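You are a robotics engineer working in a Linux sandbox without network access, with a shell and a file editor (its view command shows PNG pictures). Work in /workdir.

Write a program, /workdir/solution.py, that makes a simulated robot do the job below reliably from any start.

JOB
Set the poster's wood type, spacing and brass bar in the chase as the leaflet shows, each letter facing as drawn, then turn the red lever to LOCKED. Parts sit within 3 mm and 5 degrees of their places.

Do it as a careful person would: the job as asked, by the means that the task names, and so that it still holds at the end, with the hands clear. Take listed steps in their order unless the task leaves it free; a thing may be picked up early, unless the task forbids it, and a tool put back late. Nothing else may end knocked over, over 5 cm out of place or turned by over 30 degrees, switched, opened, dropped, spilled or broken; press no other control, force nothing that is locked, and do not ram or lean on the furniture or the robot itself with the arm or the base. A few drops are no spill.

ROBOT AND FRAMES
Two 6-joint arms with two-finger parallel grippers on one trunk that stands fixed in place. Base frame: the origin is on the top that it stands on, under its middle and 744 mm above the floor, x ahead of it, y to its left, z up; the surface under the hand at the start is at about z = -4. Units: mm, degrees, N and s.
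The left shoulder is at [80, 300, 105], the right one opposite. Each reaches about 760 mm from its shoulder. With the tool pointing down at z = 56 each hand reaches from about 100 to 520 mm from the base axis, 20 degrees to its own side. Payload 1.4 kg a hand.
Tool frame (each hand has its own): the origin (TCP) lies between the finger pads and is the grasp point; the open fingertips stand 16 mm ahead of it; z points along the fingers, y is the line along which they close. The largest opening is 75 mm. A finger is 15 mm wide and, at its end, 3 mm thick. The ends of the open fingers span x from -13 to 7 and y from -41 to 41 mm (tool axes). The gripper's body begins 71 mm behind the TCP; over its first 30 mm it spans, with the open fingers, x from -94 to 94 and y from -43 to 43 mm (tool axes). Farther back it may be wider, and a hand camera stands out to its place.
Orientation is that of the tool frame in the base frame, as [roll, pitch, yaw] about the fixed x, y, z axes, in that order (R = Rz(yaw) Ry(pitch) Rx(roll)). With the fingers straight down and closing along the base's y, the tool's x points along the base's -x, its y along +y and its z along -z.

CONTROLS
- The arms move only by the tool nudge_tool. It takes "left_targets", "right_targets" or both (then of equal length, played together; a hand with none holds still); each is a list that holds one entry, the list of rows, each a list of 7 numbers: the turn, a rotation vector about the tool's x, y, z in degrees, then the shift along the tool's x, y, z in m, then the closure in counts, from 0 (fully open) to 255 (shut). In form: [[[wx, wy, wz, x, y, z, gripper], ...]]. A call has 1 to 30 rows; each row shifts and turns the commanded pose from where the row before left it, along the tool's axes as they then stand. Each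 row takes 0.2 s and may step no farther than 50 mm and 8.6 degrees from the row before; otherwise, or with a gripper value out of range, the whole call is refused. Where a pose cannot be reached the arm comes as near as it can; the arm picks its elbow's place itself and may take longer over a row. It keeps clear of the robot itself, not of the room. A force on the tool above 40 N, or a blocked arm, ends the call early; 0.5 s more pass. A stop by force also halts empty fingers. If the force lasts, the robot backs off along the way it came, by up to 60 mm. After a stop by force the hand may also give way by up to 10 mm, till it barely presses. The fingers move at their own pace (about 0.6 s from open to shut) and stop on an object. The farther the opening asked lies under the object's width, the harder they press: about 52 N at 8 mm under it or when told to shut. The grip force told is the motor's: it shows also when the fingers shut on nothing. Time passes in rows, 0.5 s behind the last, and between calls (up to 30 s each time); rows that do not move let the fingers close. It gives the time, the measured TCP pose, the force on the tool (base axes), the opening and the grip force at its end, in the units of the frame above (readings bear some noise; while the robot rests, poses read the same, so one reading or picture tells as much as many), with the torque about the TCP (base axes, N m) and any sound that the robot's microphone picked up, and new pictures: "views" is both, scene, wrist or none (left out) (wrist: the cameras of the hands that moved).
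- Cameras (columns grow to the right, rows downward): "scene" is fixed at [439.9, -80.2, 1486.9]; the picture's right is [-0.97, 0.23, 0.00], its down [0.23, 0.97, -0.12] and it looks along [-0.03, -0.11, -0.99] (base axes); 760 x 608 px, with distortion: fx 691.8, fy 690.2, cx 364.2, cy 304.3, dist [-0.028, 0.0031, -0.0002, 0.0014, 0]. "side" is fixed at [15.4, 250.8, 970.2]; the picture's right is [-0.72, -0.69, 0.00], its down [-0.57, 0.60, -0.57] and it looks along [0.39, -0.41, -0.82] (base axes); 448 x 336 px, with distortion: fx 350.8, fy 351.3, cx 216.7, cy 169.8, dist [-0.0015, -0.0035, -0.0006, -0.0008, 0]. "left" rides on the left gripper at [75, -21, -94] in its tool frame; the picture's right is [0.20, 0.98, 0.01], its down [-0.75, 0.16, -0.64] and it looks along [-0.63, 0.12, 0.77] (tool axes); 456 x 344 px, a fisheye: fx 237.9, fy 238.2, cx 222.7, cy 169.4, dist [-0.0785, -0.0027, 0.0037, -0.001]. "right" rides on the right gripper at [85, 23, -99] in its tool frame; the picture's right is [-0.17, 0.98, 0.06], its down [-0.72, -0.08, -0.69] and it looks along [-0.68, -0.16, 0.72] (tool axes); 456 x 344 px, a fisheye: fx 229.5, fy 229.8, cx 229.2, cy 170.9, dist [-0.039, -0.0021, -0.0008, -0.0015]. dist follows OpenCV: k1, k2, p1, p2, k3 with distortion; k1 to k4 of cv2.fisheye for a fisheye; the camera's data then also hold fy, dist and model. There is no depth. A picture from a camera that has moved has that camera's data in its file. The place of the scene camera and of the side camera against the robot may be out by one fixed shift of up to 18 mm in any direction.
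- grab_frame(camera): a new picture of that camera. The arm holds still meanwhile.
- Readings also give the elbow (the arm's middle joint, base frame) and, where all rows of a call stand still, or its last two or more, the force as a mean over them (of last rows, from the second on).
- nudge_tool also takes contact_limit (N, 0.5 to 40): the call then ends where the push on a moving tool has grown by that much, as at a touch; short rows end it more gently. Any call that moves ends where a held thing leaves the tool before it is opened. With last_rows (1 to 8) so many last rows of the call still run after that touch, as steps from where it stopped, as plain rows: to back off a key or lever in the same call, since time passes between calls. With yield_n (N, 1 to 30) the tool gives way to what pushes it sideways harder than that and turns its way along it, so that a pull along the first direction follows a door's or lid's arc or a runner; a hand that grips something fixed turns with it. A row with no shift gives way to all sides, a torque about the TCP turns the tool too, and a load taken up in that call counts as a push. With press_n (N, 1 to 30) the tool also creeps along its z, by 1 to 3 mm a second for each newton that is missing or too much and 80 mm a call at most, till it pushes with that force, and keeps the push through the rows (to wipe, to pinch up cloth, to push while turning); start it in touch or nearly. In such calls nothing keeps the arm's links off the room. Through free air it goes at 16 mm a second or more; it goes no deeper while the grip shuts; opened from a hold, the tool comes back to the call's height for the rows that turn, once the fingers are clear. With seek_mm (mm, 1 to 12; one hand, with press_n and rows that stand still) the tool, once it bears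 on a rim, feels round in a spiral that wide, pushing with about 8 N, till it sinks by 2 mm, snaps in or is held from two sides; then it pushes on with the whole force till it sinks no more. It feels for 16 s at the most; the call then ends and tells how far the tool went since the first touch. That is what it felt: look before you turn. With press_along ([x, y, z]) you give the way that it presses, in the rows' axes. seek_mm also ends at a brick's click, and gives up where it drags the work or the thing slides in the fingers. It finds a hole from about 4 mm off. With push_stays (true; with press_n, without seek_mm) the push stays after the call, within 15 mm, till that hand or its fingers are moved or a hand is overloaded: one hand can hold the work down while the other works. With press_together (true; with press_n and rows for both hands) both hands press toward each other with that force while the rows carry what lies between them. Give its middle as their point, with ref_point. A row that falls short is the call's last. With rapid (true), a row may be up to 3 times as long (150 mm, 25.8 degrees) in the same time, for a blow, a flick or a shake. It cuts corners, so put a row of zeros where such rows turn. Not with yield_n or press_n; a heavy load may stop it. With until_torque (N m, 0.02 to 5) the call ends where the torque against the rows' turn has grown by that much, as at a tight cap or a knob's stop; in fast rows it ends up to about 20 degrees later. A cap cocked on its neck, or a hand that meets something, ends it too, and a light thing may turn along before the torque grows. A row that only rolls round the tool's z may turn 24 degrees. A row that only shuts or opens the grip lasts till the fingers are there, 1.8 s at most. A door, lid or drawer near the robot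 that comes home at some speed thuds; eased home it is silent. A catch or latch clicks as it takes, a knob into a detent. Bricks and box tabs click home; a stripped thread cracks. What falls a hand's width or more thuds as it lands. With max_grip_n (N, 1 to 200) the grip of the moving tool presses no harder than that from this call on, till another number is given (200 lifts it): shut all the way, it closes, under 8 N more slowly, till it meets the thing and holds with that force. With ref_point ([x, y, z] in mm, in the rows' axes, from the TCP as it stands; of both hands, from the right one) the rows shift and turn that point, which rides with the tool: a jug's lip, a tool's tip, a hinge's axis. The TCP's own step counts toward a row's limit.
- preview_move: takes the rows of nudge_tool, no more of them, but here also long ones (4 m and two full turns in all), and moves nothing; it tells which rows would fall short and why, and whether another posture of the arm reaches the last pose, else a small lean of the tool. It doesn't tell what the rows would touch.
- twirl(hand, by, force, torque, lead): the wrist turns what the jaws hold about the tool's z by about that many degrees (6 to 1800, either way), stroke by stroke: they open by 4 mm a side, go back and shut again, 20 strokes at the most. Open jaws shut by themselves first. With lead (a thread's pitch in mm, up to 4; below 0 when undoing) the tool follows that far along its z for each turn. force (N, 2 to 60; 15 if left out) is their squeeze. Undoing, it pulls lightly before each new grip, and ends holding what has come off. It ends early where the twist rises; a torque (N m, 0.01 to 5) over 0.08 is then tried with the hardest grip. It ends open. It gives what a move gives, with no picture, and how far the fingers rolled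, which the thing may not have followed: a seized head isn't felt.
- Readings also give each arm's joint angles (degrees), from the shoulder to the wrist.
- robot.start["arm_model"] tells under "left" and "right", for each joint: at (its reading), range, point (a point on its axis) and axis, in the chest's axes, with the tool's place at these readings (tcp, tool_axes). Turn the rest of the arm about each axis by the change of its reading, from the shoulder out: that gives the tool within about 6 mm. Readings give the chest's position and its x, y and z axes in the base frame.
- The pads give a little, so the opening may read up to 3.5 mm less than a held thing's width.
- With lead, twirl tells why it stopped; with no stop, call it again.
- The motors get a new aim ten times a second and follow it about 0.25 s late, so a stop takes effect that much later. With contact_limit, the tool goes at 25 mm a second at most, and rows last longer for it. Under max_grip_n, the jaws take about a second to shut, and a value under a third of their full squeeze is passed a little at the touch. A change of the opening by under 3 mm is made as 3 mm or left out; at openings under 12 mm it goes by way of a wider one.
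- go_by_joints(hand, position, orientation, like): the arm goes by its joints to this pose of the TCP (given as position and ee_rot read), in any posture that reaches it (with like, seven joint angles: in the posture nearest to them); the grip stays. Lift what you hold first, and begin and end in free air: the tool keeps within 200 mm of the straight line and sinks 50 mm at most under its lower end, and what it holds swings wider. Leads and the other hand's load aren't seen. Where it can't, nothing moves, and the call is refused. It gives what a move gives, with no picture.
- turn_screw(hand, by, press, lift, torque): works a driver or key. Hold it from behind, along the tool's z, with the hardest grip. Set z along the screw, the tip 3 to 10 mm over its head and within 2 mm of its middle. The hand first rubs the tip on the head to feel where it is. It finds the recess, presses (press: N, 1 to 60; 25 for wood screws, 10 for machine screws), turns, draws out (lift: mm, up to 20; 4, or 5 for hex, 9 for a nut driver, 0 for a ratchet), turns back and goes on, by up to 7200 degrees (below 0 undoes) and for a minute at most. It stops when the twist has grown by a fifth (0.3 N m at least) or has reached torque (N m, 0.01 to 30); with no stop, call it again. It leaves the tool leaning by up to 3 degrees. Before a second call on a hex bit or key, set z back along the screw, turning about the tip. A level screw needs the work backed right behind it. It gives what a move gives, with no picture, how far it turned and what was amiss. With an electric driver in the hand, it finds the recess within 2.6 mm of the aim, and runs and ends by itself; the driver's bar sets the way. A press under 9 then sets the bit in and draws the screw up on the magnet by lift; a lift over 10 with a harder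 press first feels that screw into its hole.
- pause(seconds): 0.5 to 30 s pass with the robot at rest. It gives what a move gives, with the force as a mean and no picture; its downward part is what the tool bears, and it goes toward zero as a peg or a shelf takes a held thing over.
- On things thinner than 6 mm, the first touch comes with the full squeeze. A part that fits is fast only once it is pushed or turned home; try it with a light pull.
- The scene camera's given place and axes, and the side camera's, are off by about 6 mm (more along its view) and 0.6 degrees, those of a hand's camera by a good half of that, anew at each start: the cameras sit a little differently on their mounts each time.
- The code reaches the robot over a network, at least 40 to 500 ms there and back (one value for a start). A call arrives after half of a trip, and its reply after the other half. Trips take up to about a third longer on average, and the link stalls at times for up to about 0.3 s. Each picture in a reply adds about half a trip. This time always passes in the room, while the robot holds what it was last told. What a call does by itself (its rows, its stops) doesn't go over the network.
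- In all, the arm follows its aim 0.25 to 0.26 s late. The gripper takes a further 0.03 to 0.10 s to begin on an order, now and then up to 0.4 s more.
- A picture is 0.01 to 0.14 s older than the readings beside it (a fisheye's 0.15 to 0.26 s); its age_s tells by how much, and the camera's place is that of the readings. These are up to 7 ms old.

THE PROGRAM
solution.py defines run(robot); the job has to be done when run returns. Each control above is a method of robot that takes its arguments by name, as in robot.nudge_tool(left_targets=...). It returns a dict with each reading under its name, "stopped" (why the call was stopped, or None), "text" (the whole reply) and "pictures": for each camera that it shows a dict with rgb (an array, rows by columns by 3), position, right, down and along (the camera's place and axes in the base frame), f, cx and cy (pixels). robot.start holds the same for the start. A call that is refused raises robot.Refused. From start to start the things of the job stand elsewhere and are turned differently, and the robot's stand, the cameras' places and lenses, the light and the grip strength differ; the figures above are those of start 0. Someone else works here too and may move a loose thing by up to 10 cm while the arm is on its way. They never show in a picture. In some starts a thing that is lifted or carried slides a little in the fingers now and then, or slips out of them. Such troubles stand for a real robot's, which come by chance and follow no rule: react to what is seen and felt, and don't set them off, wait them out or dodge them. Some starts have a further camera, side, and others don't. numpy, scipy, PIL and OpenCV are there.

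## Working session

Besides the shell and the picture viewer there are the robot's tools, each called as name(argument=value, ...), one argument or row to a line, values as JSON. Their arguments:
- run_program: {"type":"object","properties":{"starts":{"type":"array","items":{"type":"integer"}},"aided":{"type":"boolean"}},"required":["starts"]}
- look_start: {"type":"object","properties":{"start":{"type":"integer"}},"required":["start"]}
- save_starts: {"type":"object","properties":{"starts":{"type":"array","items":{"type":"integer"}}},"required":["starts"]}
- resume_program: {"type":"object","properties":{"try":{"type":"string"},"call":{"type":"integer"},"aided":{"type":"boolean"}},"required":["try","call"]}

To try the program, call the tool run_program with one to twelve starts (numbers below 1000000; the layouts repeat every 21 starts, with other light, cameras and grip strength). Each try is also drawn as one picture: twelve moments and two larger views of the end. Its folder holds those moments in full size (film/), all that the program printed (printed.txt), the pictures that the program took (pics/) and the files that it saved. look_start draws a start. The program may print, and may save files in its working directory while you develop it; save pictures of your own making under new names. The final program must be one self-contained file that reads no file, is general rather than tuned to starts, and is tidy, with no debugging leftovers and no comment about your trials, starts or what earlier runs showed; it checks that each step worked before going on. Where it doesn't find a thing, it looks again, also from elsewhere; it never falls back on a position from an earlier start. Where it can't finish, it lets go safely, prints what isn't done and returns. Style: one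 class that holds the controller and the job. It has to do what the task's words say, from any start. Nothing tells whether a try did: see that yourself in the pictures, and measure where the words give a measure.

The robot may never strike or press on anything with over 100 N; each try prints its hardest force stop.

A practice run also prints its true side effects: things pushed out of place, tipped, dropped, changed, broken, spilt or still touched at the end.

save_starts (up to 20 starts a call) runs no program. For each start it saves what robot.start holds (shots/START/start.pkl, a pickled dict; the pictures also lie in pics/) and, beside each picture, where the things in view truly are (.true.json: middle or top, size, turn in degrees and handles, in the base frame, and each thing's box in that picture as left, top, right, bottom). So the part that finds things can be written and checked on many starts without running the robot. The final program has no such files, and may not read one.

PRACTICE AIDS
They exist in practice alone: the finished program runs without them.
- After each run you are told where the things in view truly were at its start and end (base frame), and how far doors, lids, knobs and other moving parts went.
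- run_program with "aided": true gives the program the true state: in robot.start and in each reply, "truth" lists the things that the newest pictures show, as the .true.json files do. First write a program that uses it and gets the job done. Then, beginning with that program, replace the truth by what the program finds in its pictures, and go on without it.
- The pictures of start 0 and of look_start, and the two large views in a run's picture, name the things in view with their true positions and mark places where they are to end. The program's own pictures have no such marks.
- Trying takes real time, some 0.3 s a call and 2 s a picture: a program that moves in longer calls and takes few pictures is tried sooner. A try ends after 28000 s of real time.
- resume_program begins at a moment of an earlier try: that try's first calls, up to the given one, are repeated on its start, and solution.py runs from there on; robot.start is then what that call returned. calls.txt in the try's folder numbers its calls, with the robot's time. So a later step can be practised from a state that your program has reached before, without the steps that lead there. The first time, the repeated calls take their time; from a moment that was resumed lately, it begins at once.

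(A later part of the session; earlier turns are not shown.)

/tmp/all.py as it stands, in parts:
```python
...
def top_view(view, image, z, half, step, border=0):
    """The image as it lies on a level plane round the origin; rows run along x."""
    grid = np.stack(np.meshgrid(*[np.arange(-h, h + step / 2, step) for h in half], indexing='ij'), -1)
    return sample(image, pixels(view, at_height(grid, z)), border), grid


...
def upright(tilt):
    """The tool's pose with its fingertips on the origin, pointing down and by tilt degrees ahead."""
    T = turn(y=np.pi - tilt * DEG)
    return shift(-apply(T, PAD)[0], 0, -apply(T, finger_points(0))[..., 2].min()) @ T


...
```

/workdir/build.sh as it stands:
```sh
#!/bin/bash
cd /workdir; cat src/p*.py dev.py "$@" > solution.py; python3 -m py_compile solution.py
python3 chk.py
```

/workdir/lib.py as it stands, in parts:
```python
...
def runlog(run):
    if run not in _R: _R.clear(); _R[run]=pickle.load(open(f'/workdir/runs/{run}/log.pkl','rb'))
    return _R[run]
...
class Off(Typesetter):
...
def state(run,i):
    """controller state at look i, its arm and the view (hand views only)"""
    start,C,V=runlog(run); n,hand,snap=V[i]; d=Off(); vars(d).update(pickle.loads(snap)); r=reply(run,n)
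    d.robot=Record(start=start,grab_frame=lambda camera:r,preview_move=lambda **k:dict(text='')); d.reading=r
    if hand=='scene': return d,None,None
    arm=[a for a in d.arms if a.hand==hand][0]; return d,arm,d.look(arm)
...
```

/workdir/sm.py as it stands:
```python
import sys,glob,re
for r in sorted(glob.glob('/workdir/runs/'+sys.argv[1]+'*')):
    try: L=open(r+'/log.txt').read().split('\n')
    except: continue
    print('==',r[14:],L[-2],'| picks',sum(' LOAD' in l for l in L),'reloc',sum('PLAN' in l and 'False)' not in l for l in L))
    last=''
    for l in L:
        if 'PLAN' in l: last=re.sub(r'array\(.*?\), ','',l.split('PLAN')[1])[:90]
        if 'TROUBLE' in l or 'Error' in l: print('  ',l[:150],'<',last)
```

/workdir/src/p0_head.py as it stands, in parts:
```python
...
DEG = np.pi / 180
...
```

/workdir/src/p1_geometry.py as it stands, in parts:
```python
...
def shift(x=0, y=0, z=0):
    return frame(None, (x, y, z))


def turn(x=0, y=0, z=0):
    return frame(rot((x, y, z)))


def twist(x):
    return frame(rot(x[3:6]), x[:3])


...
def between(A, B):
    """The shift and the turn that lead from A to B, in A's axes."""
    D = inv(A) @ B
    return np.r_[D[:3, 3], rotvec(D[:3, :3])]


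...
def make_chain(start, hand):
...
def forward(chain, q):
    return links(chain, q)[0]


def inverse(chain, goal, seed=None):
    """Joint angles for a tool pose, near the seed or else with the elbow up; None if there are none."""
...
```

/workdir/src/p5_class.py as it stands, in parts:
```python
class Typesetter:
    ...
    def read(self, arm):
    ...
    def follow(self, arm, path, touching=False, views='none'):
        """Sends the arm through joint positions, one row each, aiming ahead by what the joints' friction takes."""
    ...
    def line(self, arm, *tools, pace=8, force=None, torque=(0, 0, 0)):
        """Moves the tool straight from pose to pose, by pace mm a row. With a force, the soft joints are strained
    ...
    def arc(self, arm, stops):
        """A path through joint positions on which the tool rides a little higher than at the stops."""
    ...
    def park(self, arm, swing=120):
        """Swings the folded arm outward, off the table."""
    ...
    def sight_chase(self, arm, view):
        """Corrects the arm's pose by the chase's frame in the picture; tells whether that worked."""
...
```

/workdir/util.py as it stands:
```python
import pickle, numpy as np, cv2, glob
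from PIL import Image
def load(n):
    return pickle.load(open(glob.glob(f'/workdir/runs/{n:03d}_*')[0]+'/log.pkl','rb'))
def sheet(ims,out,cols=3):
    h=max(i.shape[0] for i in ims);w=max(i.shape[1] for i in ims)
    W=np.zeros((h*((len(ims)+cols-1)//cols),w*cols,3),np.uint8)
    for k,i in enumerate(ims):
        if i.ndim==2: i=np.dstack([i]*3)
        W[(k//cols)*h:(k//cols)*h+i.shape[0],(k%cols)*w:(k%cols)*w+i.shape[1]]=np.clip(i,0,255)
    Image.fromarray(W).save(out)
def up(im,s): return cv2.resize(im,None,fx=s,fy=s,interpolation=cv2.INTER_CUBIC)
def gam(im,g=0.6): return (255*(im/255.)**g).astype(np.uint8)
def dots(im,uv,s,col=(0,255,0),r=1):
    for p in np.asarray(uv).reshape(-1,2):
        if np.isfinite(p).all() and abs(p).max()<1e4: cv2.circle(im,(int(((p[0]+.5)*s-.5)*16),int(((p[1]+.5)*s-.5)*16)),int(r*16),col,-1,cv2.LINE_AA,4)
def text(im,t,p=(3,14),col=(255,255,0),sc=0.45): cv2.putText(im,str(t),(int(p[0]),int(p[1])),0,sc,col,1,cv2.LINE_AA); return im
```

```bash
cd /workdir && python3 sm.py 013 | cut -c1-170; grep -h LEVER runs/013_start2/log.txt runs/013_start9/log.txt | awk '{printf "%s %.1f %.1f %.1f %s; ",$1,$3,$4,$5,$6}'; ls runs/013_start2/film runs/013_start2/pics | tail -30 | tr '\n' ' '
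```

```text
== 013_start2 974 time 1254 in calls 1062 sim 1611.4 | picks 22 reloc 3
   447 TROUBLE the I does not lie as it seemed to <  I (159.8 212.8 5.9 y5.4 t0.2) ('left', 0, 0, 10, '1.0', False) 0.0s t 765.3
   554 TROUBLE the reglet does not lie as it seemed to <  reglet (-65.6 -329.8 1.9 y31.9 t1.1) ('left', 0, 0, 0, '0.0', False) 0.0s t 956.6
== 013_start3 467 time 639 in calls 473 sim 812.8 | picks 14 reloc 3
   210 TROUBLE the P is not where it was <  P (-4.0 256.8 6.5 y-129.5 t0.6) ('right', 2, 0, 10, '1.0', False) 0.2s t 406.6
   444 TROUBLE the wide does not lie as it seemed to <  wide (97.4 242.0 2.1 y153.1 t0.0) ('right', 0, 0, -10, '1.0', False) 0.1s t 760.9
   448 TROUBLE the wide does not lie as it seemed to <  wide (97.4 242.0 2.1 y-117.1 t0.0) ('right', 2, 0, 10, '2.2', False) 0.4s t 772.3
   449 TROUBLE a pose is out of the right arm's reach <  wide (97.4 242.0 2.1 y-117.1 t0.0) ('right', 2, 0, 10, '2.2', False) 0.4s t 772.3
   453 TROUBLE the wide does not lie as it seemed to <  wide (97.4 242.0 2.1 y153.5 t0.0) ('right', 0, 0, -10, '1.0', False) 0.1s t 779.2
   457 TROUBLE the wide does not lie as it seemed to <  wide (97.4 242.0 2.1 y-117.2 t0.0) ('right', 2, 0, 10, '2.2', False) 0.4s t 785.9
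   461 TROUBLE the wide does not lie as it seemed to <  wide (97.4 242.0 2.1 y153.5 t0.0) ('right', 0, 0, -10, '1.0', False) 0.1s t 791.9
== 013_start4 898 time 1430 in calls 851 sim 1719.1 | picks 7 reloc 2
   286 TROUBLE the right arm fell short <  F (-203.2 52.2 5.7 y-22.5 t0.4) ('right', 0, 12, -33, '10.0', '(-25.0 175.0 5.7 y90.0 t0.
   330 TROUBLE stopped in row 1 (right hand): the held thing left the tool; the commanded pose is now the measured one <  F (-203.2 52.2 5.7 y-23.6 t0.0) ('right', 0, 24,
   527 TROUBLE the F is nowhere to be seen <  F (-203.2 52.2 5.7 y-23.6 t0.0) ('right', 0, 24, -28, '14.7', '(-25.0 175.0 5.7 y90.0 t0.
   713 TROUBLE the F is nowhere to be seen <  F (-203.2 52.2 5.7 y-23.6 t0.0) ('right', 0, 24, -28, '14.7', '(-25.0 175.0 5.7 y90.0 t0.
   893 TROUBLE the F is nowhere to be seen <  F (-203.2 52.2 5.7 y-23.6 t0.0) ('right', 0, 24, -28, '14.7', '(-25.0 175.0 5.7 y90.0 t0.
== 013_start5 328 time 550 in calls 373 sim 642.0 | picks 6 reloc 0
   271 TROUBLE something is in the right hand's way <  P (-211.5 68.2 6.0 y163.4 t0.1) ('right', 2, 0, -10, '3.7', False) 10.4s t 438.3
   285 TROUBLE something is in the right hand's way <  P (-211.5 68.2 6.0 y163.4 t0.1) ('right', 2, 0, -10, '3.7', False) 10.4s t 438.3
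   293 TROUBLE something is in the right hand's way <  P (-211.5 68.2 6.0 y163.4 t0.1) ('right', 2, 0, -10, '3.7', False) 10.4s t 438.3
   306 TROUBLE something is in the right hand's way <  P (-211.5 68.2 6.0 y163.4 t0.1) ('right', 2, 0, -10, '3.7', False) 10.4s t 438.3
   320 TROUBLE something is in the right hand's way <  P (-211.5 68.2 6.0 y163.4 t0.1) ('right', 2, 0, -10, '3.7', False) 10.4s t 438.3
== 013_start8 816 time 974 in calls 796 sim 1257.8 | picks 19 reloc 1
   783 TROUBLE something is in the right hand's way <  M (-104.7 -323.5 5.7 y155.3 t0.8) ('right', 2, 0, 0, '0.0', False) 5.3s t 1123.8
   791 TROUBLE something is in the right hand's way <  M (-104.7 -323.5 5.7 y155.3 t0.8) ('right', 2, 0, 0, '0.0', False) 5.3s t 1123.8
   796 TROUBLE something is in the right hand's way <  M (-104.7 -323.5 5.7 y155.3 t0.8) ('right', 2, 0, 0, '0.0', False) 5.3s t 1123.8
   803 TROUBLE something is in the right hand's way <  M (-104.7 -323.5 5.7 y155.3 t0.8) ('right', 2, 0, 0, '0.0', False) 5.3s t 1123.8
   808 TROUBLE something is in the right hand's way <  M (-104.7 -323.5 5.7 y155.3 t0.8) ('right', 2, 0, 0, '0.0', False) 5.3s t 1123.8
== 013_start9 831 time 1104 in calls 911 sim 1339.6 | picks 23 reloc 7
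   139 TROUBLE something is in the right hand's way <  I (-186.2 -28.9 6.3 y104.9 t0.5) ('right', 3, 0, -33, '6.0', '(-100.0 -175.0 6.3 y-0.0 t0
   353 TROUBLE something is in the right hand's way <  I (-186.2 -28.9 6.3 y104.8 t0.0) ('right', 3, 0, -33, '8.0', '(25.0 175.0 6.3 y-0.0 t0.0)
   367 TROUBLE something is in the right hand's way <  I (-186.2 -28.9 6.3 y104.0 t0.0) ('right', 3, 0, -33, '10.0', '(25.0 175.0 6.3 y-0.0 t0.0
   381 TROUBLE something is in the right hand's way <  I (-186.2 -28.9 6.3 y104.8 t0.0) ('right', 3, 0, -33, '12.0', '(25.0 175.0 6.3 y-0.0 t0.0
   395 TROUBLE something is in the right hand's way <  I (-186.2 -28.9 6.3 y104.5 t0.0) ('right', 3, 0, -33, '14.0', '(25.0 175.0 6.3 y-0.0 t0.0
   749 TROUBLE the bar does not go down <  bar (112.4 -267.1 2.0 y80.3 t0.0) ('right', 0, 0, 0, '0.9', False) 0.1s t 1201.0
948 142.4 140.4 27.6 0; 949 156.0 156.0 27.9 0; 950 168.3 169.4 27.9 0; 951 179.9 181.9 27.6 0; 952 190.9 193.6 27.6 0; 953 200.9 204.5 27.1 0; 954 211.0 214.5 27.1 0; 955 219.4 224.5 26.5 0; 956 227.4 233.1 26.2 0; 957 234.2 240.0 26.2 0; 958 234.9 241.9 26.1 0; 959 236.3 242.9 25.5 3; 960 237.1 244.5 25.4 6; 961 241.6 245.7 26.0 9; 962 241.9 249.6 25.7 9; 963 243.3 250.8 25.7 12; 806 140.9 136.5 28.3 0; 807 156.5 153.3 28.7 0; 808 169.9 168.9 29.2 0; 809 182.5 182.4 29.0 0; 810 193.4 195.0 28.8 0; 811 203.5 205.8 28.7 0; 812 212.0 216.2 28.5 0; 813 220.8 224.5 28.7 0; 814 228.2 233.5 27.9 0; 815 235.3 240.7 27.9 0; 816 235.6 243.0 27.7 0; 817 238.0 243.3 27.8 3; 818 239.2 245.2 28.3 6; 819 240.2 246.7 28.7 9; 820 242.5 247.5 29.4 12; 848_right.json 848_right.png 860_left.json 860_left.png 869_left.json 869_left.png 879_left.json 879_left.png 882_left.json 882_left.png 889_left.json 889_left.png 899_left.json 899_left.png 934_left.json 934_left.png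 935_left.json 935_left.png 942_right.json 942_right.png 951_right.json 951_right.png 964_right.json 964_right.png 983_left.json 983_left.png 984_left.json 984_left.png 987_left.json 987_left.png 
```

View /workdir/runs/013_start2/film.png

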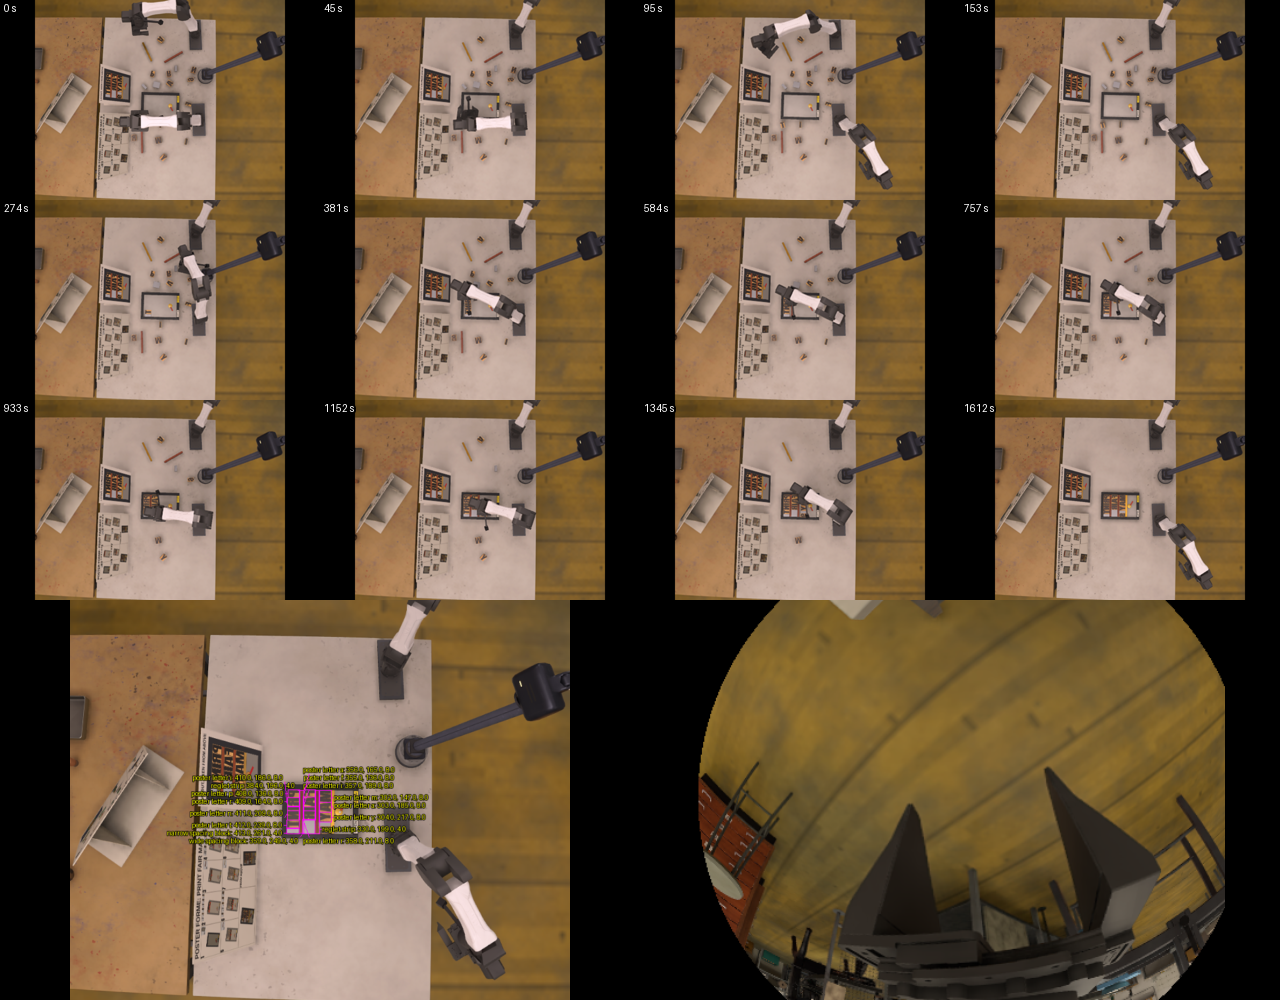

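```bash
cd /workdir && cat > fin.py <<'E'
# last hand picture of each try, rectified onto the chase, with the slots drawn
from lib import *
import sys
ims=[]
for r in sorted(glob.glob('runs/'+sys.argv[1]+'*')):
    run=r[5:]
    if len(sys.argv)>2 and run.split('start')[1] not in sys.argv[2:]: continue
    V=runlog(run)[2]; i=max(k for k in range(len(V)) if V[k][1]!='scene'); d,arm,v=state(run,i); d.sight_chase(arm,v)
    im,_=top_view(v,v.image,20*d.scale,(132*d.scale,96*d.scale),0.6*d.scale)
    ims.append(text(np.ascontiguousarray(np.clip(im[::-1,::-1]*190,0,255).astype(np.uint8))[:440,:320].copy(),run))
sheet(ims,'v/a.png',min(5,len(ims)))
E
python3 fin.py 013 2 9 5 8; awk '($1>=262 && $1<=272)' runs/013_start5/log.txt | cut -c1-190;  awk '($1>=777 && $1<=783)' runs/013_start8/log.txt | cut -c1-190
```

```text
262       mv r 2  (66.2 -57.9 57.8 y89.8 t0.6) [-0.07 -0.71 -0.12] dq [-0.09 -0.08  0.15 -0.07 -0.    0.01] bias [ 0.12 -0.44 -0.06  0.07 -0.14  0.13] w 0.0 [-1.6, -0.3, -2.2] 
264       mv r 6  (93.7 -2.5 73.6 y89.8 t0.2) [ 1.49 -1.98  1.13] dq [-0.36  0.19 -0.58  0.47 -0.13 -0.32] bias [ 0.36 -0.19  0.58 -0.47  0.13  0.32] w 74.5 [-4.8, -5.2, -2.8] 
265       mv r 2  (94.1 -2.4 73.8 y89.8 t0.1) [0.42 0.16 0.11] dq [ 0.01  0.04 -0.09 -0.03  0.06  0.01] bias [ 0.21 -0.15  0.44 -0.25  0.02  0.19] w 74.5 [-2.7, -2.7, -0.5] 
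265   look 35 right
266       mv r 2  (94.1 -2.4 73.8 y89.8 t0.1) [0. 0. 0.] dq [0. 0. 0. 0. 0. 0.] bias [ 0.21 -0.15  0.44 -0.25  0.02  0.19] w 74.5 [-2.8, -2.4, -0.7] 
266   look 36 right
266    edges chase_edges 129 0.97 [-0.43 -0.23 -0.33] [-0.15  0.16  0.16]
266    refit narrow [ 3.27  1.43 -0.03] [ 0.28  0.16 14.25] mis 0.31 hue 0.82 shown 0.19 BAD
266    refit T [ 2.25 -2.22 -0.42] [ 0.11 -0.38 -0.38] mis 0.12 hue 0.03 shown 0.56 ok
266    refit N [ 1.81 -1.29 -0.4 ] [-0.09  0.13 -1.84] mis 0.16 hue 0.52 shown 0.66 BAD
266    refit I [ 0.63 -0.76 -0.25] [-0.18 -0.08 -7.94] mis 0.16 hue 0.55 shown 0.53 BAD
266    refit R [ 1.38 -0.72 -0.76] [-0.47  0.35  1.9 ] mis 0.25 hue 0.34 shown 0.81 ok
266    refit P [ 1.46 -2.03 -0.45] [-0.05  0.17 -1.3 ] mis 0.14 hue 0.10 shown 0.96 ok
267       mv r 9  (75.1 58.8 41.9 y90.0 t9.1) [-1.15 -1.23 -5.21] dq [0.15 0.65 0.09 0.14 0.47 0.05] bias [ 0.06 -0.79  0.34 -0.39 -0.45  0.14] w 0.0 [3.4, 2.8, 0.6] 
268       mv r 1  (74.4 61.2 45.9 y90.2 t10.2) [-0.82 -0.09 -1.26] dq [-0.13  0.23 -0.13  0.25 -0.52 -0.07] bias [ 0.19 -1.03  0.47 -0.64  0.07  0.21] w 0.0 [2.2, 2.5, -1.2] 
269       mv r 1  (75.4 59.9 46.0 y90.0 t9.9) [-0.7  -0.34 -1.14] dq [-0.01  0.16 -0.02  0.15 -0.09  0.05] bias [ 0.2  -1.18  0.49 -0.79  0.15  0.16] w 0.0 [1.8, 0.8, -0.4] 
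270       mv r 3  (77.5 61.3 31.0 y89.9 t10.4) [0.77 1.91 7.28] dq [ 0.12 -0.41 -0.95  0.72  0.03  0.09] bias [ 0.08 -0.77  1.44 -1.51  0.12  0.07] w 0.0 [2.4, 2.2, 5.6] 
271       mv r 1  (77.2 61.3 30.5 y89.9 t10.6) [1.   1.23 6.79] dq [ 0.   -0.71 -0.31  0.18 -0.06  0.09] bias [ 0.08 -0.06  1.75 -1.69  0.18 -0.02] w 0.0 [2.7, 3.0, 6.1] 
271 TROUBLE something is in the right hand's way
272       mv r 1 T (77.2 61.4 31.5 y90.0 t10.6) [-0.51  0.78  0.99] dq [ 0.16 -0.18  0.09 -0.06  0.12 -0.01] bias [ 0.2  -1.18  0.49 -0.79  0.15  0.16] w 0.0 [0.7, 0.2, 0.7] 
777       mv r 2  (-13.4 0.5 75.0 y89.9 t10.4) [0. 0. 0.] dq [0. 0. 0. 0. 0. 0.] bias [ 0.03 -0.16  0.51 -0.09  0.01 -0.04] w 74.8 [-2.4, -4.0, -1.5] 
777   look 81 right
777    edges chase_edges 131 0.89 [-1.16 -0.2  -1.19] [-0.04 -0.04  0.12]
777    refit 9 [-6.01 -5.88 -0.33] [-0.28 -0.41 29.27] mis 0.44 hue 0.81 shown 0.61 BAD
777    refit narrow [ 1.45 -2.75  0.17] [ 0.2  -0.23 -0.71] mis 0.86 hue 1.09 shown 0.28 BAD
777    refit Y [ 1.4  -4.77 -0.38] [ 0.4  -1.42  0.1 ] mis 0.09 hue 0.11 shown 0.58 ok
777    refit A [ 0.67 -5.09 -0.72] [-0.34  0.09 -1.38] mis 0.24 hue 0.29 shown 0.68 ok
777    refit M [ 1.67 -4.09 -0.13] [ 0.19  1.27 -0.78] mis 0.32 hue 0.40 shown 0.92 BAD
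778       mv r 8  (-18.9 52.0 45.7 y90.2 t19.0) [ 0.26 -2.6  -1.1 ] dq [-0.1   0.95 -1.65  1.8   0.03 -0.54] bias [ 0.13 -1.11  2.16 -1.9  -0.02  0.5 ] w 0.0 [-1.5, -2.2, -1.0] 
779       mv r 1  (-20.3 55.7 40.4 y90.0 t19.9) [ 0.56  0.42 -6.41] dq [-0.09  0.34  0.83 -0.96 -0.2   0.  ] bias [ 0.22 -1.44  1.34 -0.94  0.18  0.5 ] w 0.0 [0.9, 2.4, 0.4] 
780       mv r 1  (-21.1 56.9 51.2 y90.1 t20.4) [-0.26  1.6   4.45] dq [ 0.09 -0.02 -0.93  0.49  0.    0.02] bias [ 0.13 -1.43  2.26 -1.43  0.18  0.49] w 0.0 [-2.3, -4.5, -1.6] 
781       mv r 1  (-21.7 54.1 42.0 y90.0 t19.6) [-0.1  -1.6  -4.81] dq [-0.07 -0.01  1.06 -0.59 -0.03  0.06] bias [ 0.2  -1.42  1.2  -0.84  0.2   0.43] w 0.0 [3.3, 4.8, 1.7] 
782       mv r 2  (-21.7 54.2 39.5 y89.9 t20.3) [-1.3  -0.91 10.08] dq [ 0.09 -0.91 -0.58  1.11  0.09  0.09] bias [ 0.11 -0.51  1.79 -1.95  0.11  0.34] w 0.0 [1.5, 2.3, 3.1] 
783       mv r 2  (-21.8 54.3 38.4 y90.0 t20.4) [-0.74 -1.11  8.97] dq [-0.02 -0.99 -0.17  0.74 -0.07  0.05] bias [ 0.13  0.48  1.96 -2.7   0.18  0.29] w 0.0 [2.2, 2.4, 8.3] 
783 TROUBLE something is in the right hand's way
```

View /workdir/v/a.png

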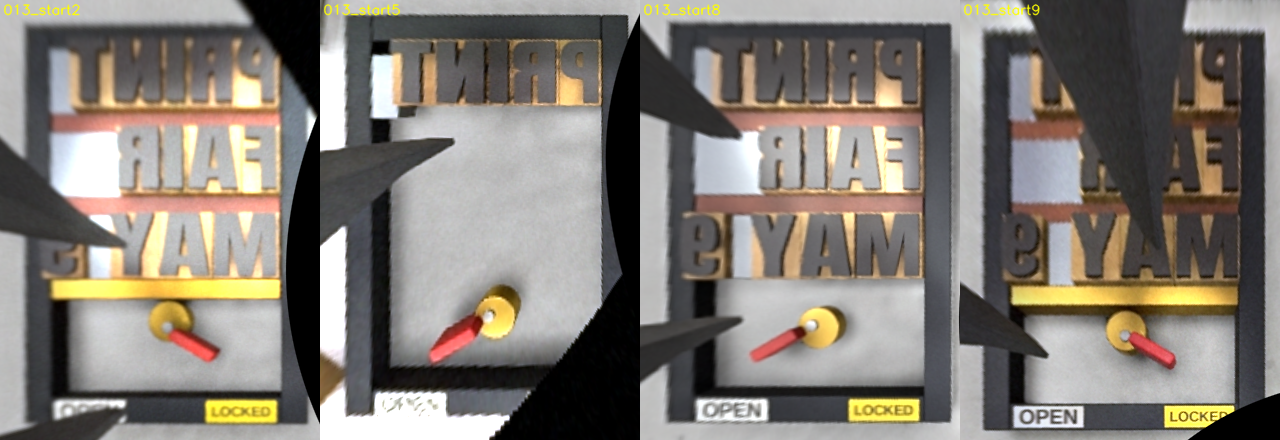

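```bash
cd /workdir && cat > lg.sh <<'E'
#!/bin/bash
# lg.sh run_start from to : compact log
awk -v a=$2 -v b=$3 '$1>=a && $1<=b' runs/${1/_/_start}/log.txt | sed -E 's/ dq \[[^]]*\] bias \[[^]]*\]//; s/ +/ /g; s/\[ /[/g' | cut -c1-${4:-150}
E
chmod +x lg.sh; grep -h PUSHED runs/013_start5/log.txt | tr '\n' ';'; echo; grep -h PUSHED runs/013_start8/log.txt | tr '\n' ';'; echo; ./lg.sh 013_5 218 230; n=$(grep "PUSHED 9" runs/013_start8/log.txt | head -1 | cut -d' ' -f1); ./lg.sh 013_8 $((n-9)) $n
```

```text
228  PUSHED narrow 15.3;235  PUSHED T 2.0;243  PUSHED N 1.7;249  PUSHED I 1.7;255  PUSHED R 1.5;261  PUSHED P 1.6;283  PUSHED narrow 9.7;304  PUSHED narrow 5.2;318  PUSHED narrow 9.0;
231  PUSHED narrow 2.0;239  PUSHED T 3.0;245  PUSHED N 2.3;252  PUSHED I 2.6;259  PUSHED R 2.6;265  PUSHED P 2.3;295  PUSHED reglet 3.0;301  PUSHED reglet 2.9;437  PUSHED F 2.3;443  PUSHED A 2.5;449  PUSHED I 2.3;455  PUSHED R 2.4;461  PUSHED wide 2.1;499  PUSHED reglet 3.4;506  PUSHED reglet 2.8;748  PUSHED 9 23.7;755  PUSHED narrow 2.3;761  PUSHED Y 4.2;767  PUSHED A 4.2;772  PUSHED M 3.1;
218 mv r 2 (76.6 -59.3 61.4 y90.0 t10.0) [0.11 0.09 0.5 ] w 75.0 [-1.0, -0.1, -1.0] 
218 look 34 right
218 edges chase_edges 147 0.89 [0.57 -1.88 0.67] [-0.22 -0.03 -0.04]
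218 refit P [0.87 -1.03 -0.67] [-0.57 0.64 3.72] mis 0.10 hue 0.11 shown 0.92 ok
220 mv r 5 (51.4 58.4 65.7 y89.7 t0.2) [-0.53 -2.19 0.96] w 0.0 [-1.8, -3.6, -0.6] 
221 mv r 3 (52.5 61.7 48.5 y89.8 t0.0) [1.46 -0.01 2.4 ] w 0.0 [2.0, 1.1, 1.3] 
222 mv r 1 (49.4 61.0 41.7 y90.1 t0.7) [-1.63 -0.74 -4.44] w 0.0 [-0.5, -1.7, -0.2] 
223 mv r 1 (50.2 60.5 42.9 y90.0 t0.6) [-0.17 -1.99 -3.19] w 0.0 [1.8, 1.4, -0.6] 
224 mv r 1 (51.5 63.0 46.7 y90.0 t0.2) [-0.13 2.01 0.56] w 0.0 [-0.6, -1.1, -0.8] 
225 mv r 4 (50.7 62.1 25.0 y90.0 t0.3) [0.26 -0.22 2.31] w 0.0 [1.6, 2.8, 1.1] 
226 mv r 5 T (82.2 61.9 31.2 y90.4 t3.5) [0.27 5.61 3.97] w 0.0 [-5.6, -4.8, -1.3] 
227 mv r 4 (81.8 62.8 29.2 y89.9 t1.3) [3.51 1.09 6.46] w 0.0 [-3.2, -4.0, 0.0] 
228 mv r 3 (77.6 62.6 42.5 y90.0 t0.5) [-0.71 0.84 -3.63] w 0.0 [-3.6, -2.4, -1.7] 
228 PUSHED narrow 15.3
229 mv r 5 (48.3 41.2 42.6 y90.0 t1.3) [-0.53 -1.14 -3.58] w 0.0 [3.1, 2.3, 0.3] 
230 mv r 1 (47.4 43.0 45.2 y90.2 t0.1) [-0.33 -0.83 -0.96] w 0.0 [2.0, 2.0, 0.3] 
739 mv r 6 (-25.5 -46.4 66.9 y90.0 t1.2) [1.71 2.28 1.27] w 47.9 [-1.7, -2.9, -0.8] 
740 mv r 2 (-25.7 -46.7 66.7 y90.0 t1.0) [0.01 -0.39 -0.15] w 74.8 [-1.4, -2.8, -0.5] 
740 look 79 right
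740 edges chase_edges 121 0.99 [-0.57 0.87 0.38] [-0.11 -0.07 -0.04]
740 refit M [0.11 0.2 -2.42] [-0.55 -2.31 0.52] mis 0.11 hue 0.18 shown 0.90 ok
742 mv r 4 (-53.9 52.7 74.0 y89.9 t19.9) [1.19 -2.3 2.61] w 0.0 [-1.2, -3.2, -0.4] 
743 mv r 4 (-55.7 56.2 44.8 y90.0 t20.0) [0.21 0.91 -1.93] w 0.0 [0.7, 3.1, 1.1] 
744 mv r 2 (-57.1 55.0 26.0 y90.1 t19.4) [-1.19 -0.35 -3.37] w 0.0 [0.8, 0.7, -0.1] 
745 mv r 1 (-55.8 55.4 27.5 y89.9 t20.0) [1.33 -0.38 -1.85] w 0.0 [0.6, 1.8, -0.4] 
746 mv r 5 T (-15.1 51.0 39.5 y88.5 t21.0) [-0.43 1.5 7.03] w 0.0 [-2.5, -3.9, -1.0] 
747 mv r 7 (-17.4 58.1 38.5 y90.0 t21.0) [1.41 2.83 9.09] w 0.0 [-2.8, -3.8, -1.1] 
748 mv r 2 (-19.1 55.4 45.6 y90.1 t20.3) [-0.29 0.08 -1.15] w 0.0 [-2.5, -4.5, -1.1] 
748 PUSHED 9 23.7
```

```bash
cd /workdir && cat > d1.py <<'E'
from lib import *
import sys
import matplotlib; matplotlib.use('Agg')
E
python3 d1.py 2>&1 | tail -1; cat > d1.py <<'E'
from lib import *
import sys
def series(run,hand):
    """per call: commanded joint rows, measured q"""
    s,C,V=runlog(run); ch=make_chain(s,hand); d=Off(); arm=Record(hand=hand,chain=ch,q=None,sense=0); d.reading=s; d.read(arm)
    aim=forward(ch,arm.q); qa=arm.q; out=[]
    T={int(l.split()[0]) for l in open(f'runs/{run}/log.txt') if ' mv ' in l and ' T (' in l}
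    for i,(n,k,o) in enumerate(C):
        if n!='nudge_tool' or hand+'_targets' not in k: continue
        rows=[qa]
        for r in k[hand+'_targets'][0]:
            aim=aim@twist(np.r_[np.array(r[3:6])*1000,np.array(r[:3])*DEG]); q=inverse(ch,aim,qa); qa=qa if q is None else q; rows.append(qa)
        q0=arm.q; d.reading=o; d.read(arm); out.append(Record(n=i+1,rows=np.array(rows)/DEG,q0=q0/DEG,q=arm.q/DEG,touch=i+1 in T,bad=bool(o['stopped'] or 'out of reach' in o['text'])))
        if out[-1].bad: aim=forward(ch,arm.q); qa=arm.q
    return out
if __name__=='__main__':
    D={(r,h):series(f'013_start{r}',h) for r,h in ((2,'left'),(3,'right'),(5,'right'),(8,'right'),(8,'left'),(9,'right'))}
    pickle.dump(D,open('ser.pkl','wb'))
    ims=[]
    for key,S in D.items():
        for j in (0,1,2,3):
            im=np.full((170,300,3),255,np.uint8); cv2.line(im,(0,85),(300,85),(200,200,200)); cv2.line(im,(150,0),(150,170),(200,200,200))
            for y in (35,135): cv2.line(im,(0,y),(300,y),(230,230,230))
            e=np.array([s.q[j]-s.rows[-1][j] for s in S])
            for i,s in enumerate(S):
                if i<1 or s.touch or s.bad or S[i-1].touch or np.abs(s.rows[-1]-s.rows[0]).max()>12: continue
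                tr=s.rows[-1][j]-s.rows[0][j]
                if abs(tr)<1e-3: continue
                n=len(s.rows)-1; c=(255,0,0) if n==1 else (0,160,0) if n<4 else (0,0,255)
                cv2.circle(im,(int(150+tr*30),int(85-(e[i]-e[i-1])*50)),1,c,-1)
            ims.append(text(im,f'{key} J{j+1}'))
    sheet(ims,'v/a.png',4)
E
python3 d1.py
```

```text
ModuleNotFoundError: No module named 'matplotlib'
```

View /workdir/v/a.png

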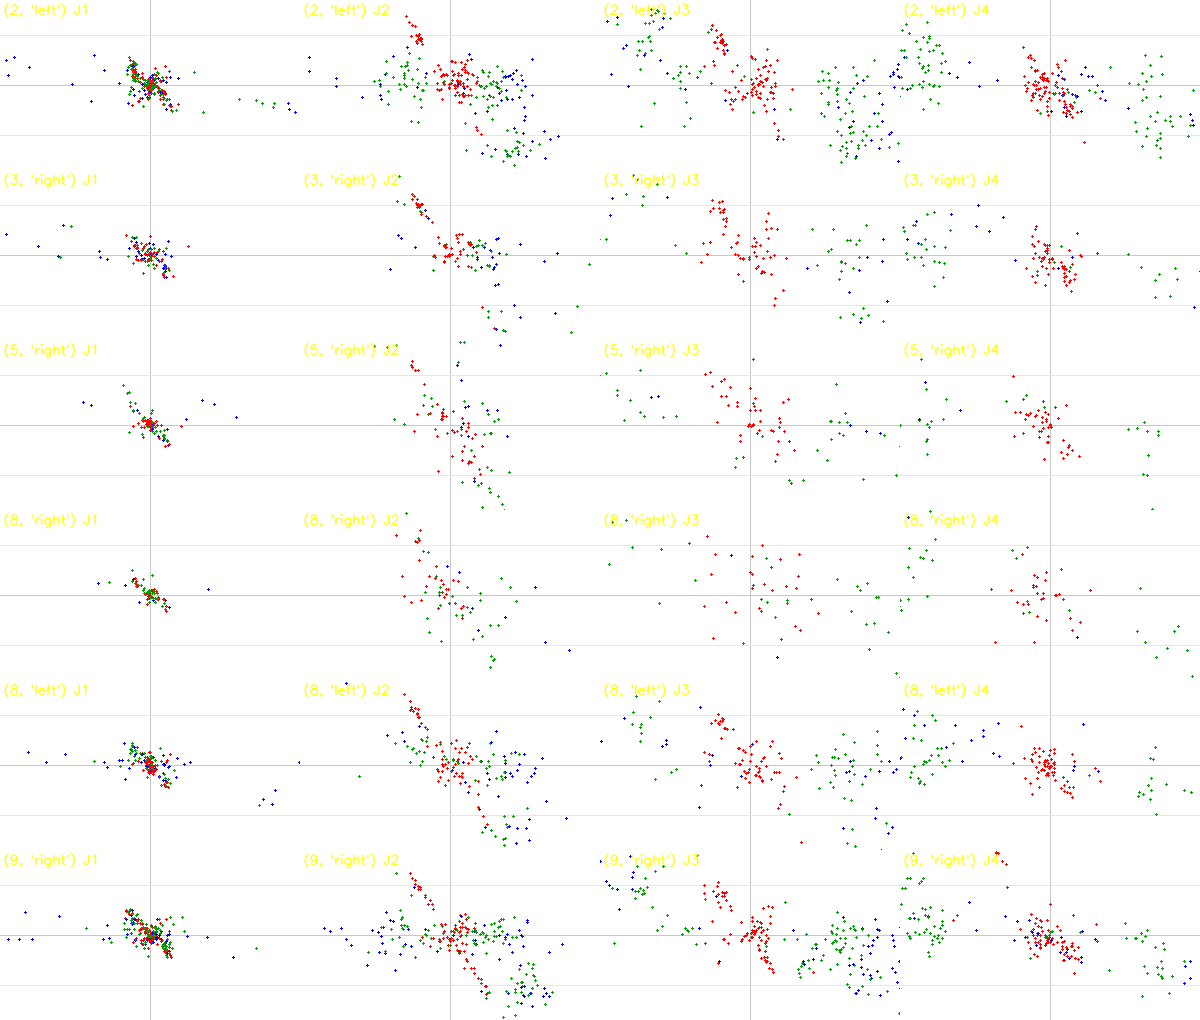

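```bash
cd /workdir && cat > x3.py <<'E'
def job(d):
    for a in d.arms: d.park(a)
    arm = d.arms[1]
    T0 = shift(340, -240, 130) @ turn(z=np.pi / 2) @ upright(0)
    d.follow(arm, d.arc(arm, [arm.q, inverse(arm.chain, T0)]))
    rng = np.random.default_rng(1); out = []
    prof = {'step': [1], 'ease3': [.5, .87, 1], 'ease5': [.2, .55, .82, .96, 1], 'ease8': [.1, .3, .52, .72, .86, .95, .99, 1], 'hold': [1, 1, 1, 1, 1]}
    pts = np.cumsum(rng.normal(size=(45, 3)) * rng.choice([1.5, 3, 8], (45, 1)), 0); pts -= pts.mean(0)
    for name, fr in prof.items():
        for p in pts:
            a = arm.aim; b = shift(*p) @ T0; w = between(a, b)
            d.reading = d.robot.nudge_tool(**d.rows(arm, [a @ twist(w * f) for f in fr], 75)); arm.aim = b; d.read(arm)
            out.append((name, inverse(arm.chain, b, arm.q) / DEG, arm.q / DEG, d.reading['right_ft_force'], d.reading['right_moment'], d.reading['t']))
    pickle.dump((out, arm.chain), open('exp.pkl', 'wb'))
E
./build.sh x3.py >/dev/null
```

```text
(no output)
```

run_program(
  starts=[8,5],
  aided=true,
)

```text
start 8: the program ran to its end; ended at 307 s after 185 calls; force stops 0; side effects: none; picture: runs/014_start8/film.png
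truly, at the start (base frame, mm): poster letter p middle [307.0, 252.0, 6.0], turned 27.0 degrees; poster letter r middle [214.0, -129.0, 6.0], turned -139.0 degrees; poster letter i middle [459.0, -114.0, 6.0], turned -78.0 degrees; poster letter n middle [87.0, 31.0, 6.0], turned 16.0 degrees; poster letter t middle [145.0, 232.0, 6.0], turned 120.0 degrees; narrow spacing block middle [172.0, -17.0, 2.0], turned 50.0 degrees; reglet strip middle [396.0, 321.0, 2.0], turned 154.0 degrees; poster letter f middle [484.0, 120.0, 6.0], turned -5.0 degrees; poster letter a middle [127.0, -181.0, 6.0], turned 157.0 degrees; poster letter i middle [167.0, 134.0, 6.0], turned 35.0 degrees; poster letter r middle [259.0, 382.0, 6.0], turned 34.0 degrees; wide spacing block middle [387.0, 454.0, 2.0], turned 117.0 degrees; reglet strip middle [222.0, -373.0, 2.0], turned -175.0 degrees; poster letter m middle [212.0, -215.0, 6.0], turned 154.0 degrees; poster letter a middle [379.0, -68.0, 6.0], turned -35.0 degrees; poster letter y middle [278.0, -114.0, 6.0], turned -17.0 degrees
truly, at the end (base frame, mm): poster letter p middle [307.0, 252.0, 6.0], turned 27.0 degrees; poster letter r middle [214.0, -129.0, 6.0], turned -139.0 degrees; poster letter i middle [459.0, -114.0, 6.0], turned -78.0 degrees; poster letter n middle [87.0, 31.0, 6.0], turned 16.0 degrees; poster letter t middle [145.0, 232.0, 6.0], turned 120.0 degrees; narrow spacing block middle [172.0, -17.0, 2.0], turned 50.0 degrees; reglet strip middle [396.0, 321.0, 2.0], turned 154.0 degrees; poster letter f middle [484.0, 120.0, 6.0], turned -5.0 degrees; poster letter a middle [127.0, -181.0, 6.0], turned 157.0 degrees; poster letter i middle [167.0, 134.0, 6.0], turned 35.0 degrees; poster letter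 r middle [259.0, 382.0, 6.0], turned 34.0 degrees; wide spacing block middle [387.0, 454.0, 2.0], turned 117.0 degrees; reglet strip middle [222.0, -373.0, 2.0], turned -175.0 degrees; poster letter m middle [212.0, -215.0, 6.0], turned 154.0 degrees; poster letter a middle [379.0, -68.0, 6.0], turned -35.0 degrees; poster letter y middle [278.0, -114.0, 6.0], turned -17.0 degrees
ading = d.robot.nudge_tool(**d.rows(arm, [a @ twist(w * f) for f in fr], 75)); arm.aim = b; d.read(arm)
                ~~~~~~~~~~~~~~~~~~^^^^^^^^^^^^^^^^^^^^^^^^^^^^^^^^^^^^^^^^^^^^^^^^^^^
  File "solution.py", line 1620, in f
    t = time.time(); out = getattr(s.r, n)(**k); s.t += time.time() - t
                           ~~~~~~~~~~~~~~~^^^^^
           ~~~~~~~~~~~~^^
Refused: row 1 steps farther than a row can; nothing moved

start 5: the program ran to its end; ended at 330 s after 185 calls; force stops 0; side effects: none; picture: runs/014_start5/film.png
truly, at the start (base frame, mm): poster letter p middle [96.0, -7.0, 11.0], turned 169.0 degrees; poster letter r middle [491.0, -328.0, 11.0], turned 8.0 degrees; poster letter i middle [396.0, -188.0, 11.0], turned -10.0 degrees; poster letter n middle [326.0, -281.0, 11.0], turned 63.0 degrees; poster letter t middle [267.0, -251.0, 11.0], turned 164.0 degrees; narrow spacing block middle [333.0, -196.0, 7.0], turned -168.0 degrees; reglet strip middle [267.0, -496.0, 7.0], turned -61.0 degrees; poster letter f middle [370.0, 145.0, 11.0], turned 136.0 degrees; poster letter a middle [397.0, -325.0, 11.0], turned -65.0 degrees; poster letter i middle [184.0, 66.0, 11.0], turned 150.0 degrees; poster letter r middle [220.0, 246.0, 11.0], turned 46.0 degrees; wide spacing block middle [210.0, 168.0, 7.0], turned 178.0 degrees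; reglet strip middle [340.0, -479.0, 7.0], turned 96.0 degrees; poster letter m middle [314.0, -339.0, 11.0], turned 47.0 degrees; poster letter a middle [191.0, 332.0, 11.0], turned -161.0 degrees; poster letter y middle [37.0, 132.0, 11.0], turned -148.0 degrees
truly, at the end (base frame, mm): poster letter p middle [96.0, -7.0, 11.0], turned 169.0 degrees; poster letter r middle [491.0, -328.0, 11.0], turned 8.0 degrees; poster letter i middle [396.0, -188.0, 11.0], turned -10.0 degrees; poster letter n middle [326.0, -281.0, 11.0], turned 63.0 degrees; poster letter t middle [267.0, -251.0, 11.0], turned 164.0 degrees; narrow spacing block middle [333.0, -196.0, 7.0], turned -168.0 degrees; reglet strip middle [267.0, -496.0, 7.0], turned -61.0 degrees; poster letter f middle [370.0, 145.0, 11.0], turned 136.0 degrees; poster letter a middle [397.0, -325.0, 11.0], turned -65.0 degrees; poster letter i middle [184.0, 66.0, 11.0], turned 150.0 degrees; poster letter r middle [220.0, 246.0, 11.0], turned 46.0 degrees; wide spacing block middle [210.0, 168.0, 7.0], turned 178.0 degrees; reglet strip middle [340.0, -479.0, 7.0], turned 96.0 degrees; poster letter m middle [314.0, -339.0, 11.0], turned 47.0 degrees; poster letter a middle [191.0, 332.0, 11.0], turned -161.0 degrees; poster letter y middle [37.0, 132.0, 11.0], turned -148.0 degrees
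ading = d.robot.nudge_tool(**d.rows(arm, [a @ twist(w * f) for f in fr], 75)); arm.aim = b; d.read(arm)
                ~~~~~~~~~~~~~~~~~~^^^^^^^^^^^^^^^^^^^^^^^^^^^^^^^^^^^^^^^^^^^^^^^^^^^
  File "solution.py", line 1620, in f
    t = time.time(); out = getattr(s.r, n)(**k); s.t += time.time() - t
                           ~~~~~~~~~~~~~~~^^^^^
           ~~~~~~~~~~~~^^
Refused: row 1 steps farther than a row can; nothing moved
```

```bash
cd /workdir && cat > d2.py <<'E'
from lib import *
ims=[]
for r in (8,5):
    out,ch=pickle.load(open(f'runs/014_start{r}/exp.pkl','rb'))
    for j in (1,2,3):
        for name in ('step','hold','ease3','ease5','ease8'):
            A=np.array([o[1][j] for o in out if o[0]==name]); Q=np.array([o[2][j] for o in out if o[0]==name]); e=(Q-A)[1:]; mv=np.diff(Q); e0=np.median(e)
            im=np.full((150,240,3),255,np.uint8); cv2.line(im,(120,0),(120,170),(200,200,200))
            for y in (25,75,125): cv2.line(im,(0,y),(300,y),(220,220,220))
            for k,(m,x) in enumerate(zip(mv,e)): cv2.circle(im,(int(120+np.clip(m,-3.8,3.8)*30),int(75-(x-e0)*50)),2,(255-5*k,0,5*k),-1)
            ims.append(text(im,f'{r} J{j+1} {name} {e0:.2f}'))
sheet(ims,'v/a.png',5)
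E
python3 d2.py
```

```text
Traceback (most recent call last):
  File "/workdir/d2.py", line 4, in <module>
    out,ch=pickle.load(open(f'runs/014_start{r}/exp.pkl','rb'))
                       ~~~~^^^^^^^^^^^^^^^^^^^^^^^^^^^^^^^^^^^
FileNotFoundError: [Errno 2] No such file or directory: 'runs/014_start8/exp.pkl'
```

View /workdir/v/a.png

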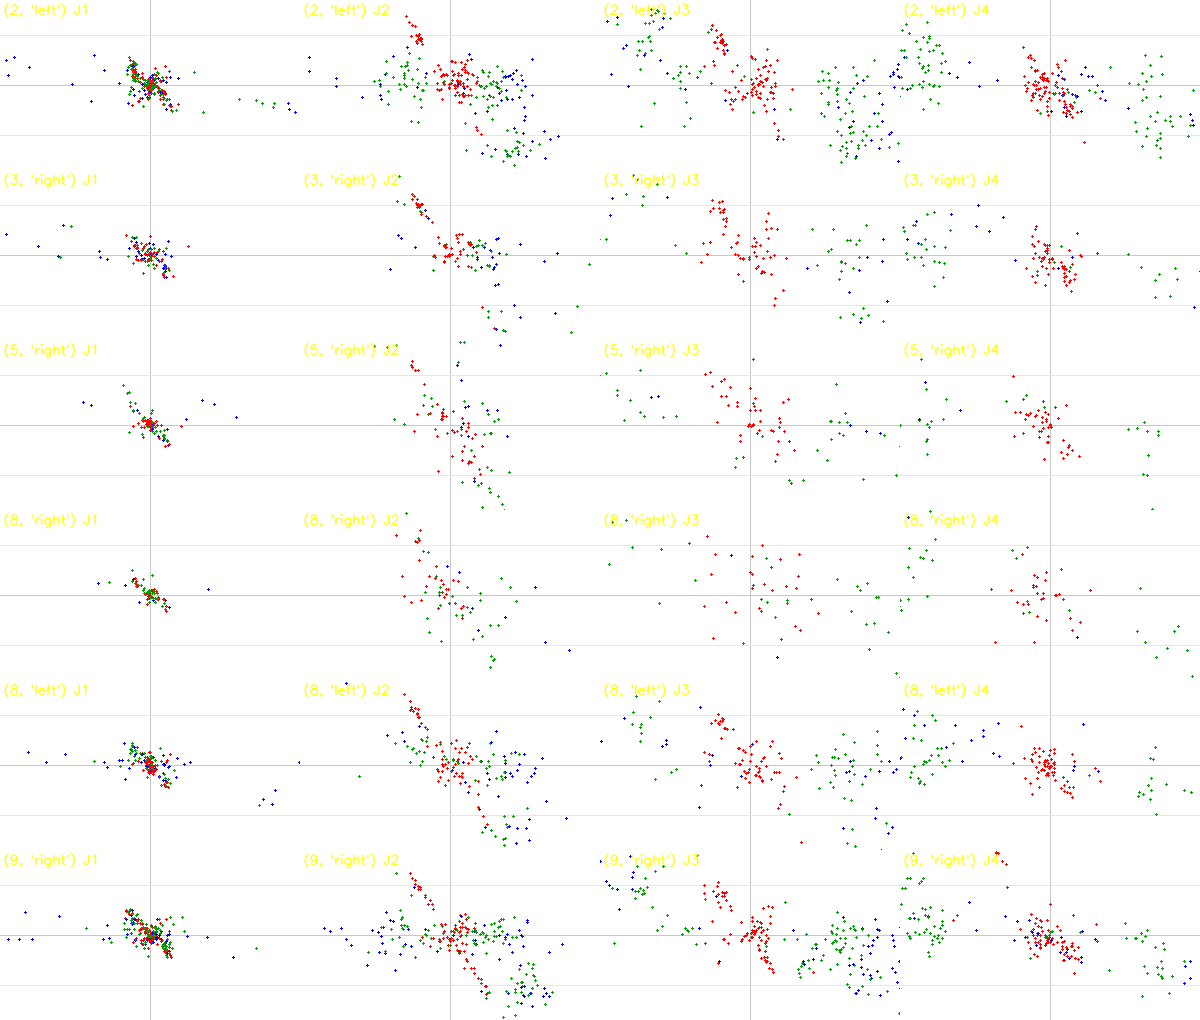

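```bash
cd /workdir && cat > d2.py <<'E'
from d1 import *
ims=[]
for r in (8,5):
    S=series(f'014_start{r}','right'); n=[len(s.rows)-1 for s in S]; i0=n.index(1); S=S[i0:]
    for j in (1,2,3):
        for b,name in enumerate(('step','ease3','ease5','ease8')):
            A=np.array([s.rows[-1][j] for s in S[45*b:45*b+45]]); Q=np.array([s.q[j] for s in S[45*b:45*b+45]]); e=(Q-A)[1:]; mv=np.diff(Q); e0=np.median(e)
            im=np.full((130,240,3),255,np.uint8); cv2.line(im,(120,0),(120,170),(200,200,200))
            for y in (15,65,115): cv2.line(im,(0,y),(300,y),(220,220,220))
            for k,(m,x) in enumerate(zip(mv,e)): cv2.circle(im,(int(120+np.clip(m,-3.8,3.8)*30),int(65-(x-e0)*50)),2,(255-5*k,0,5*k),-1)
            ims.append(text(im,f'{r} J{j+1} {name} {e0:.2f}'))
sheet(ims,'v/a.png',4)
E
python3 d2.py
```

```text
(no output)
```

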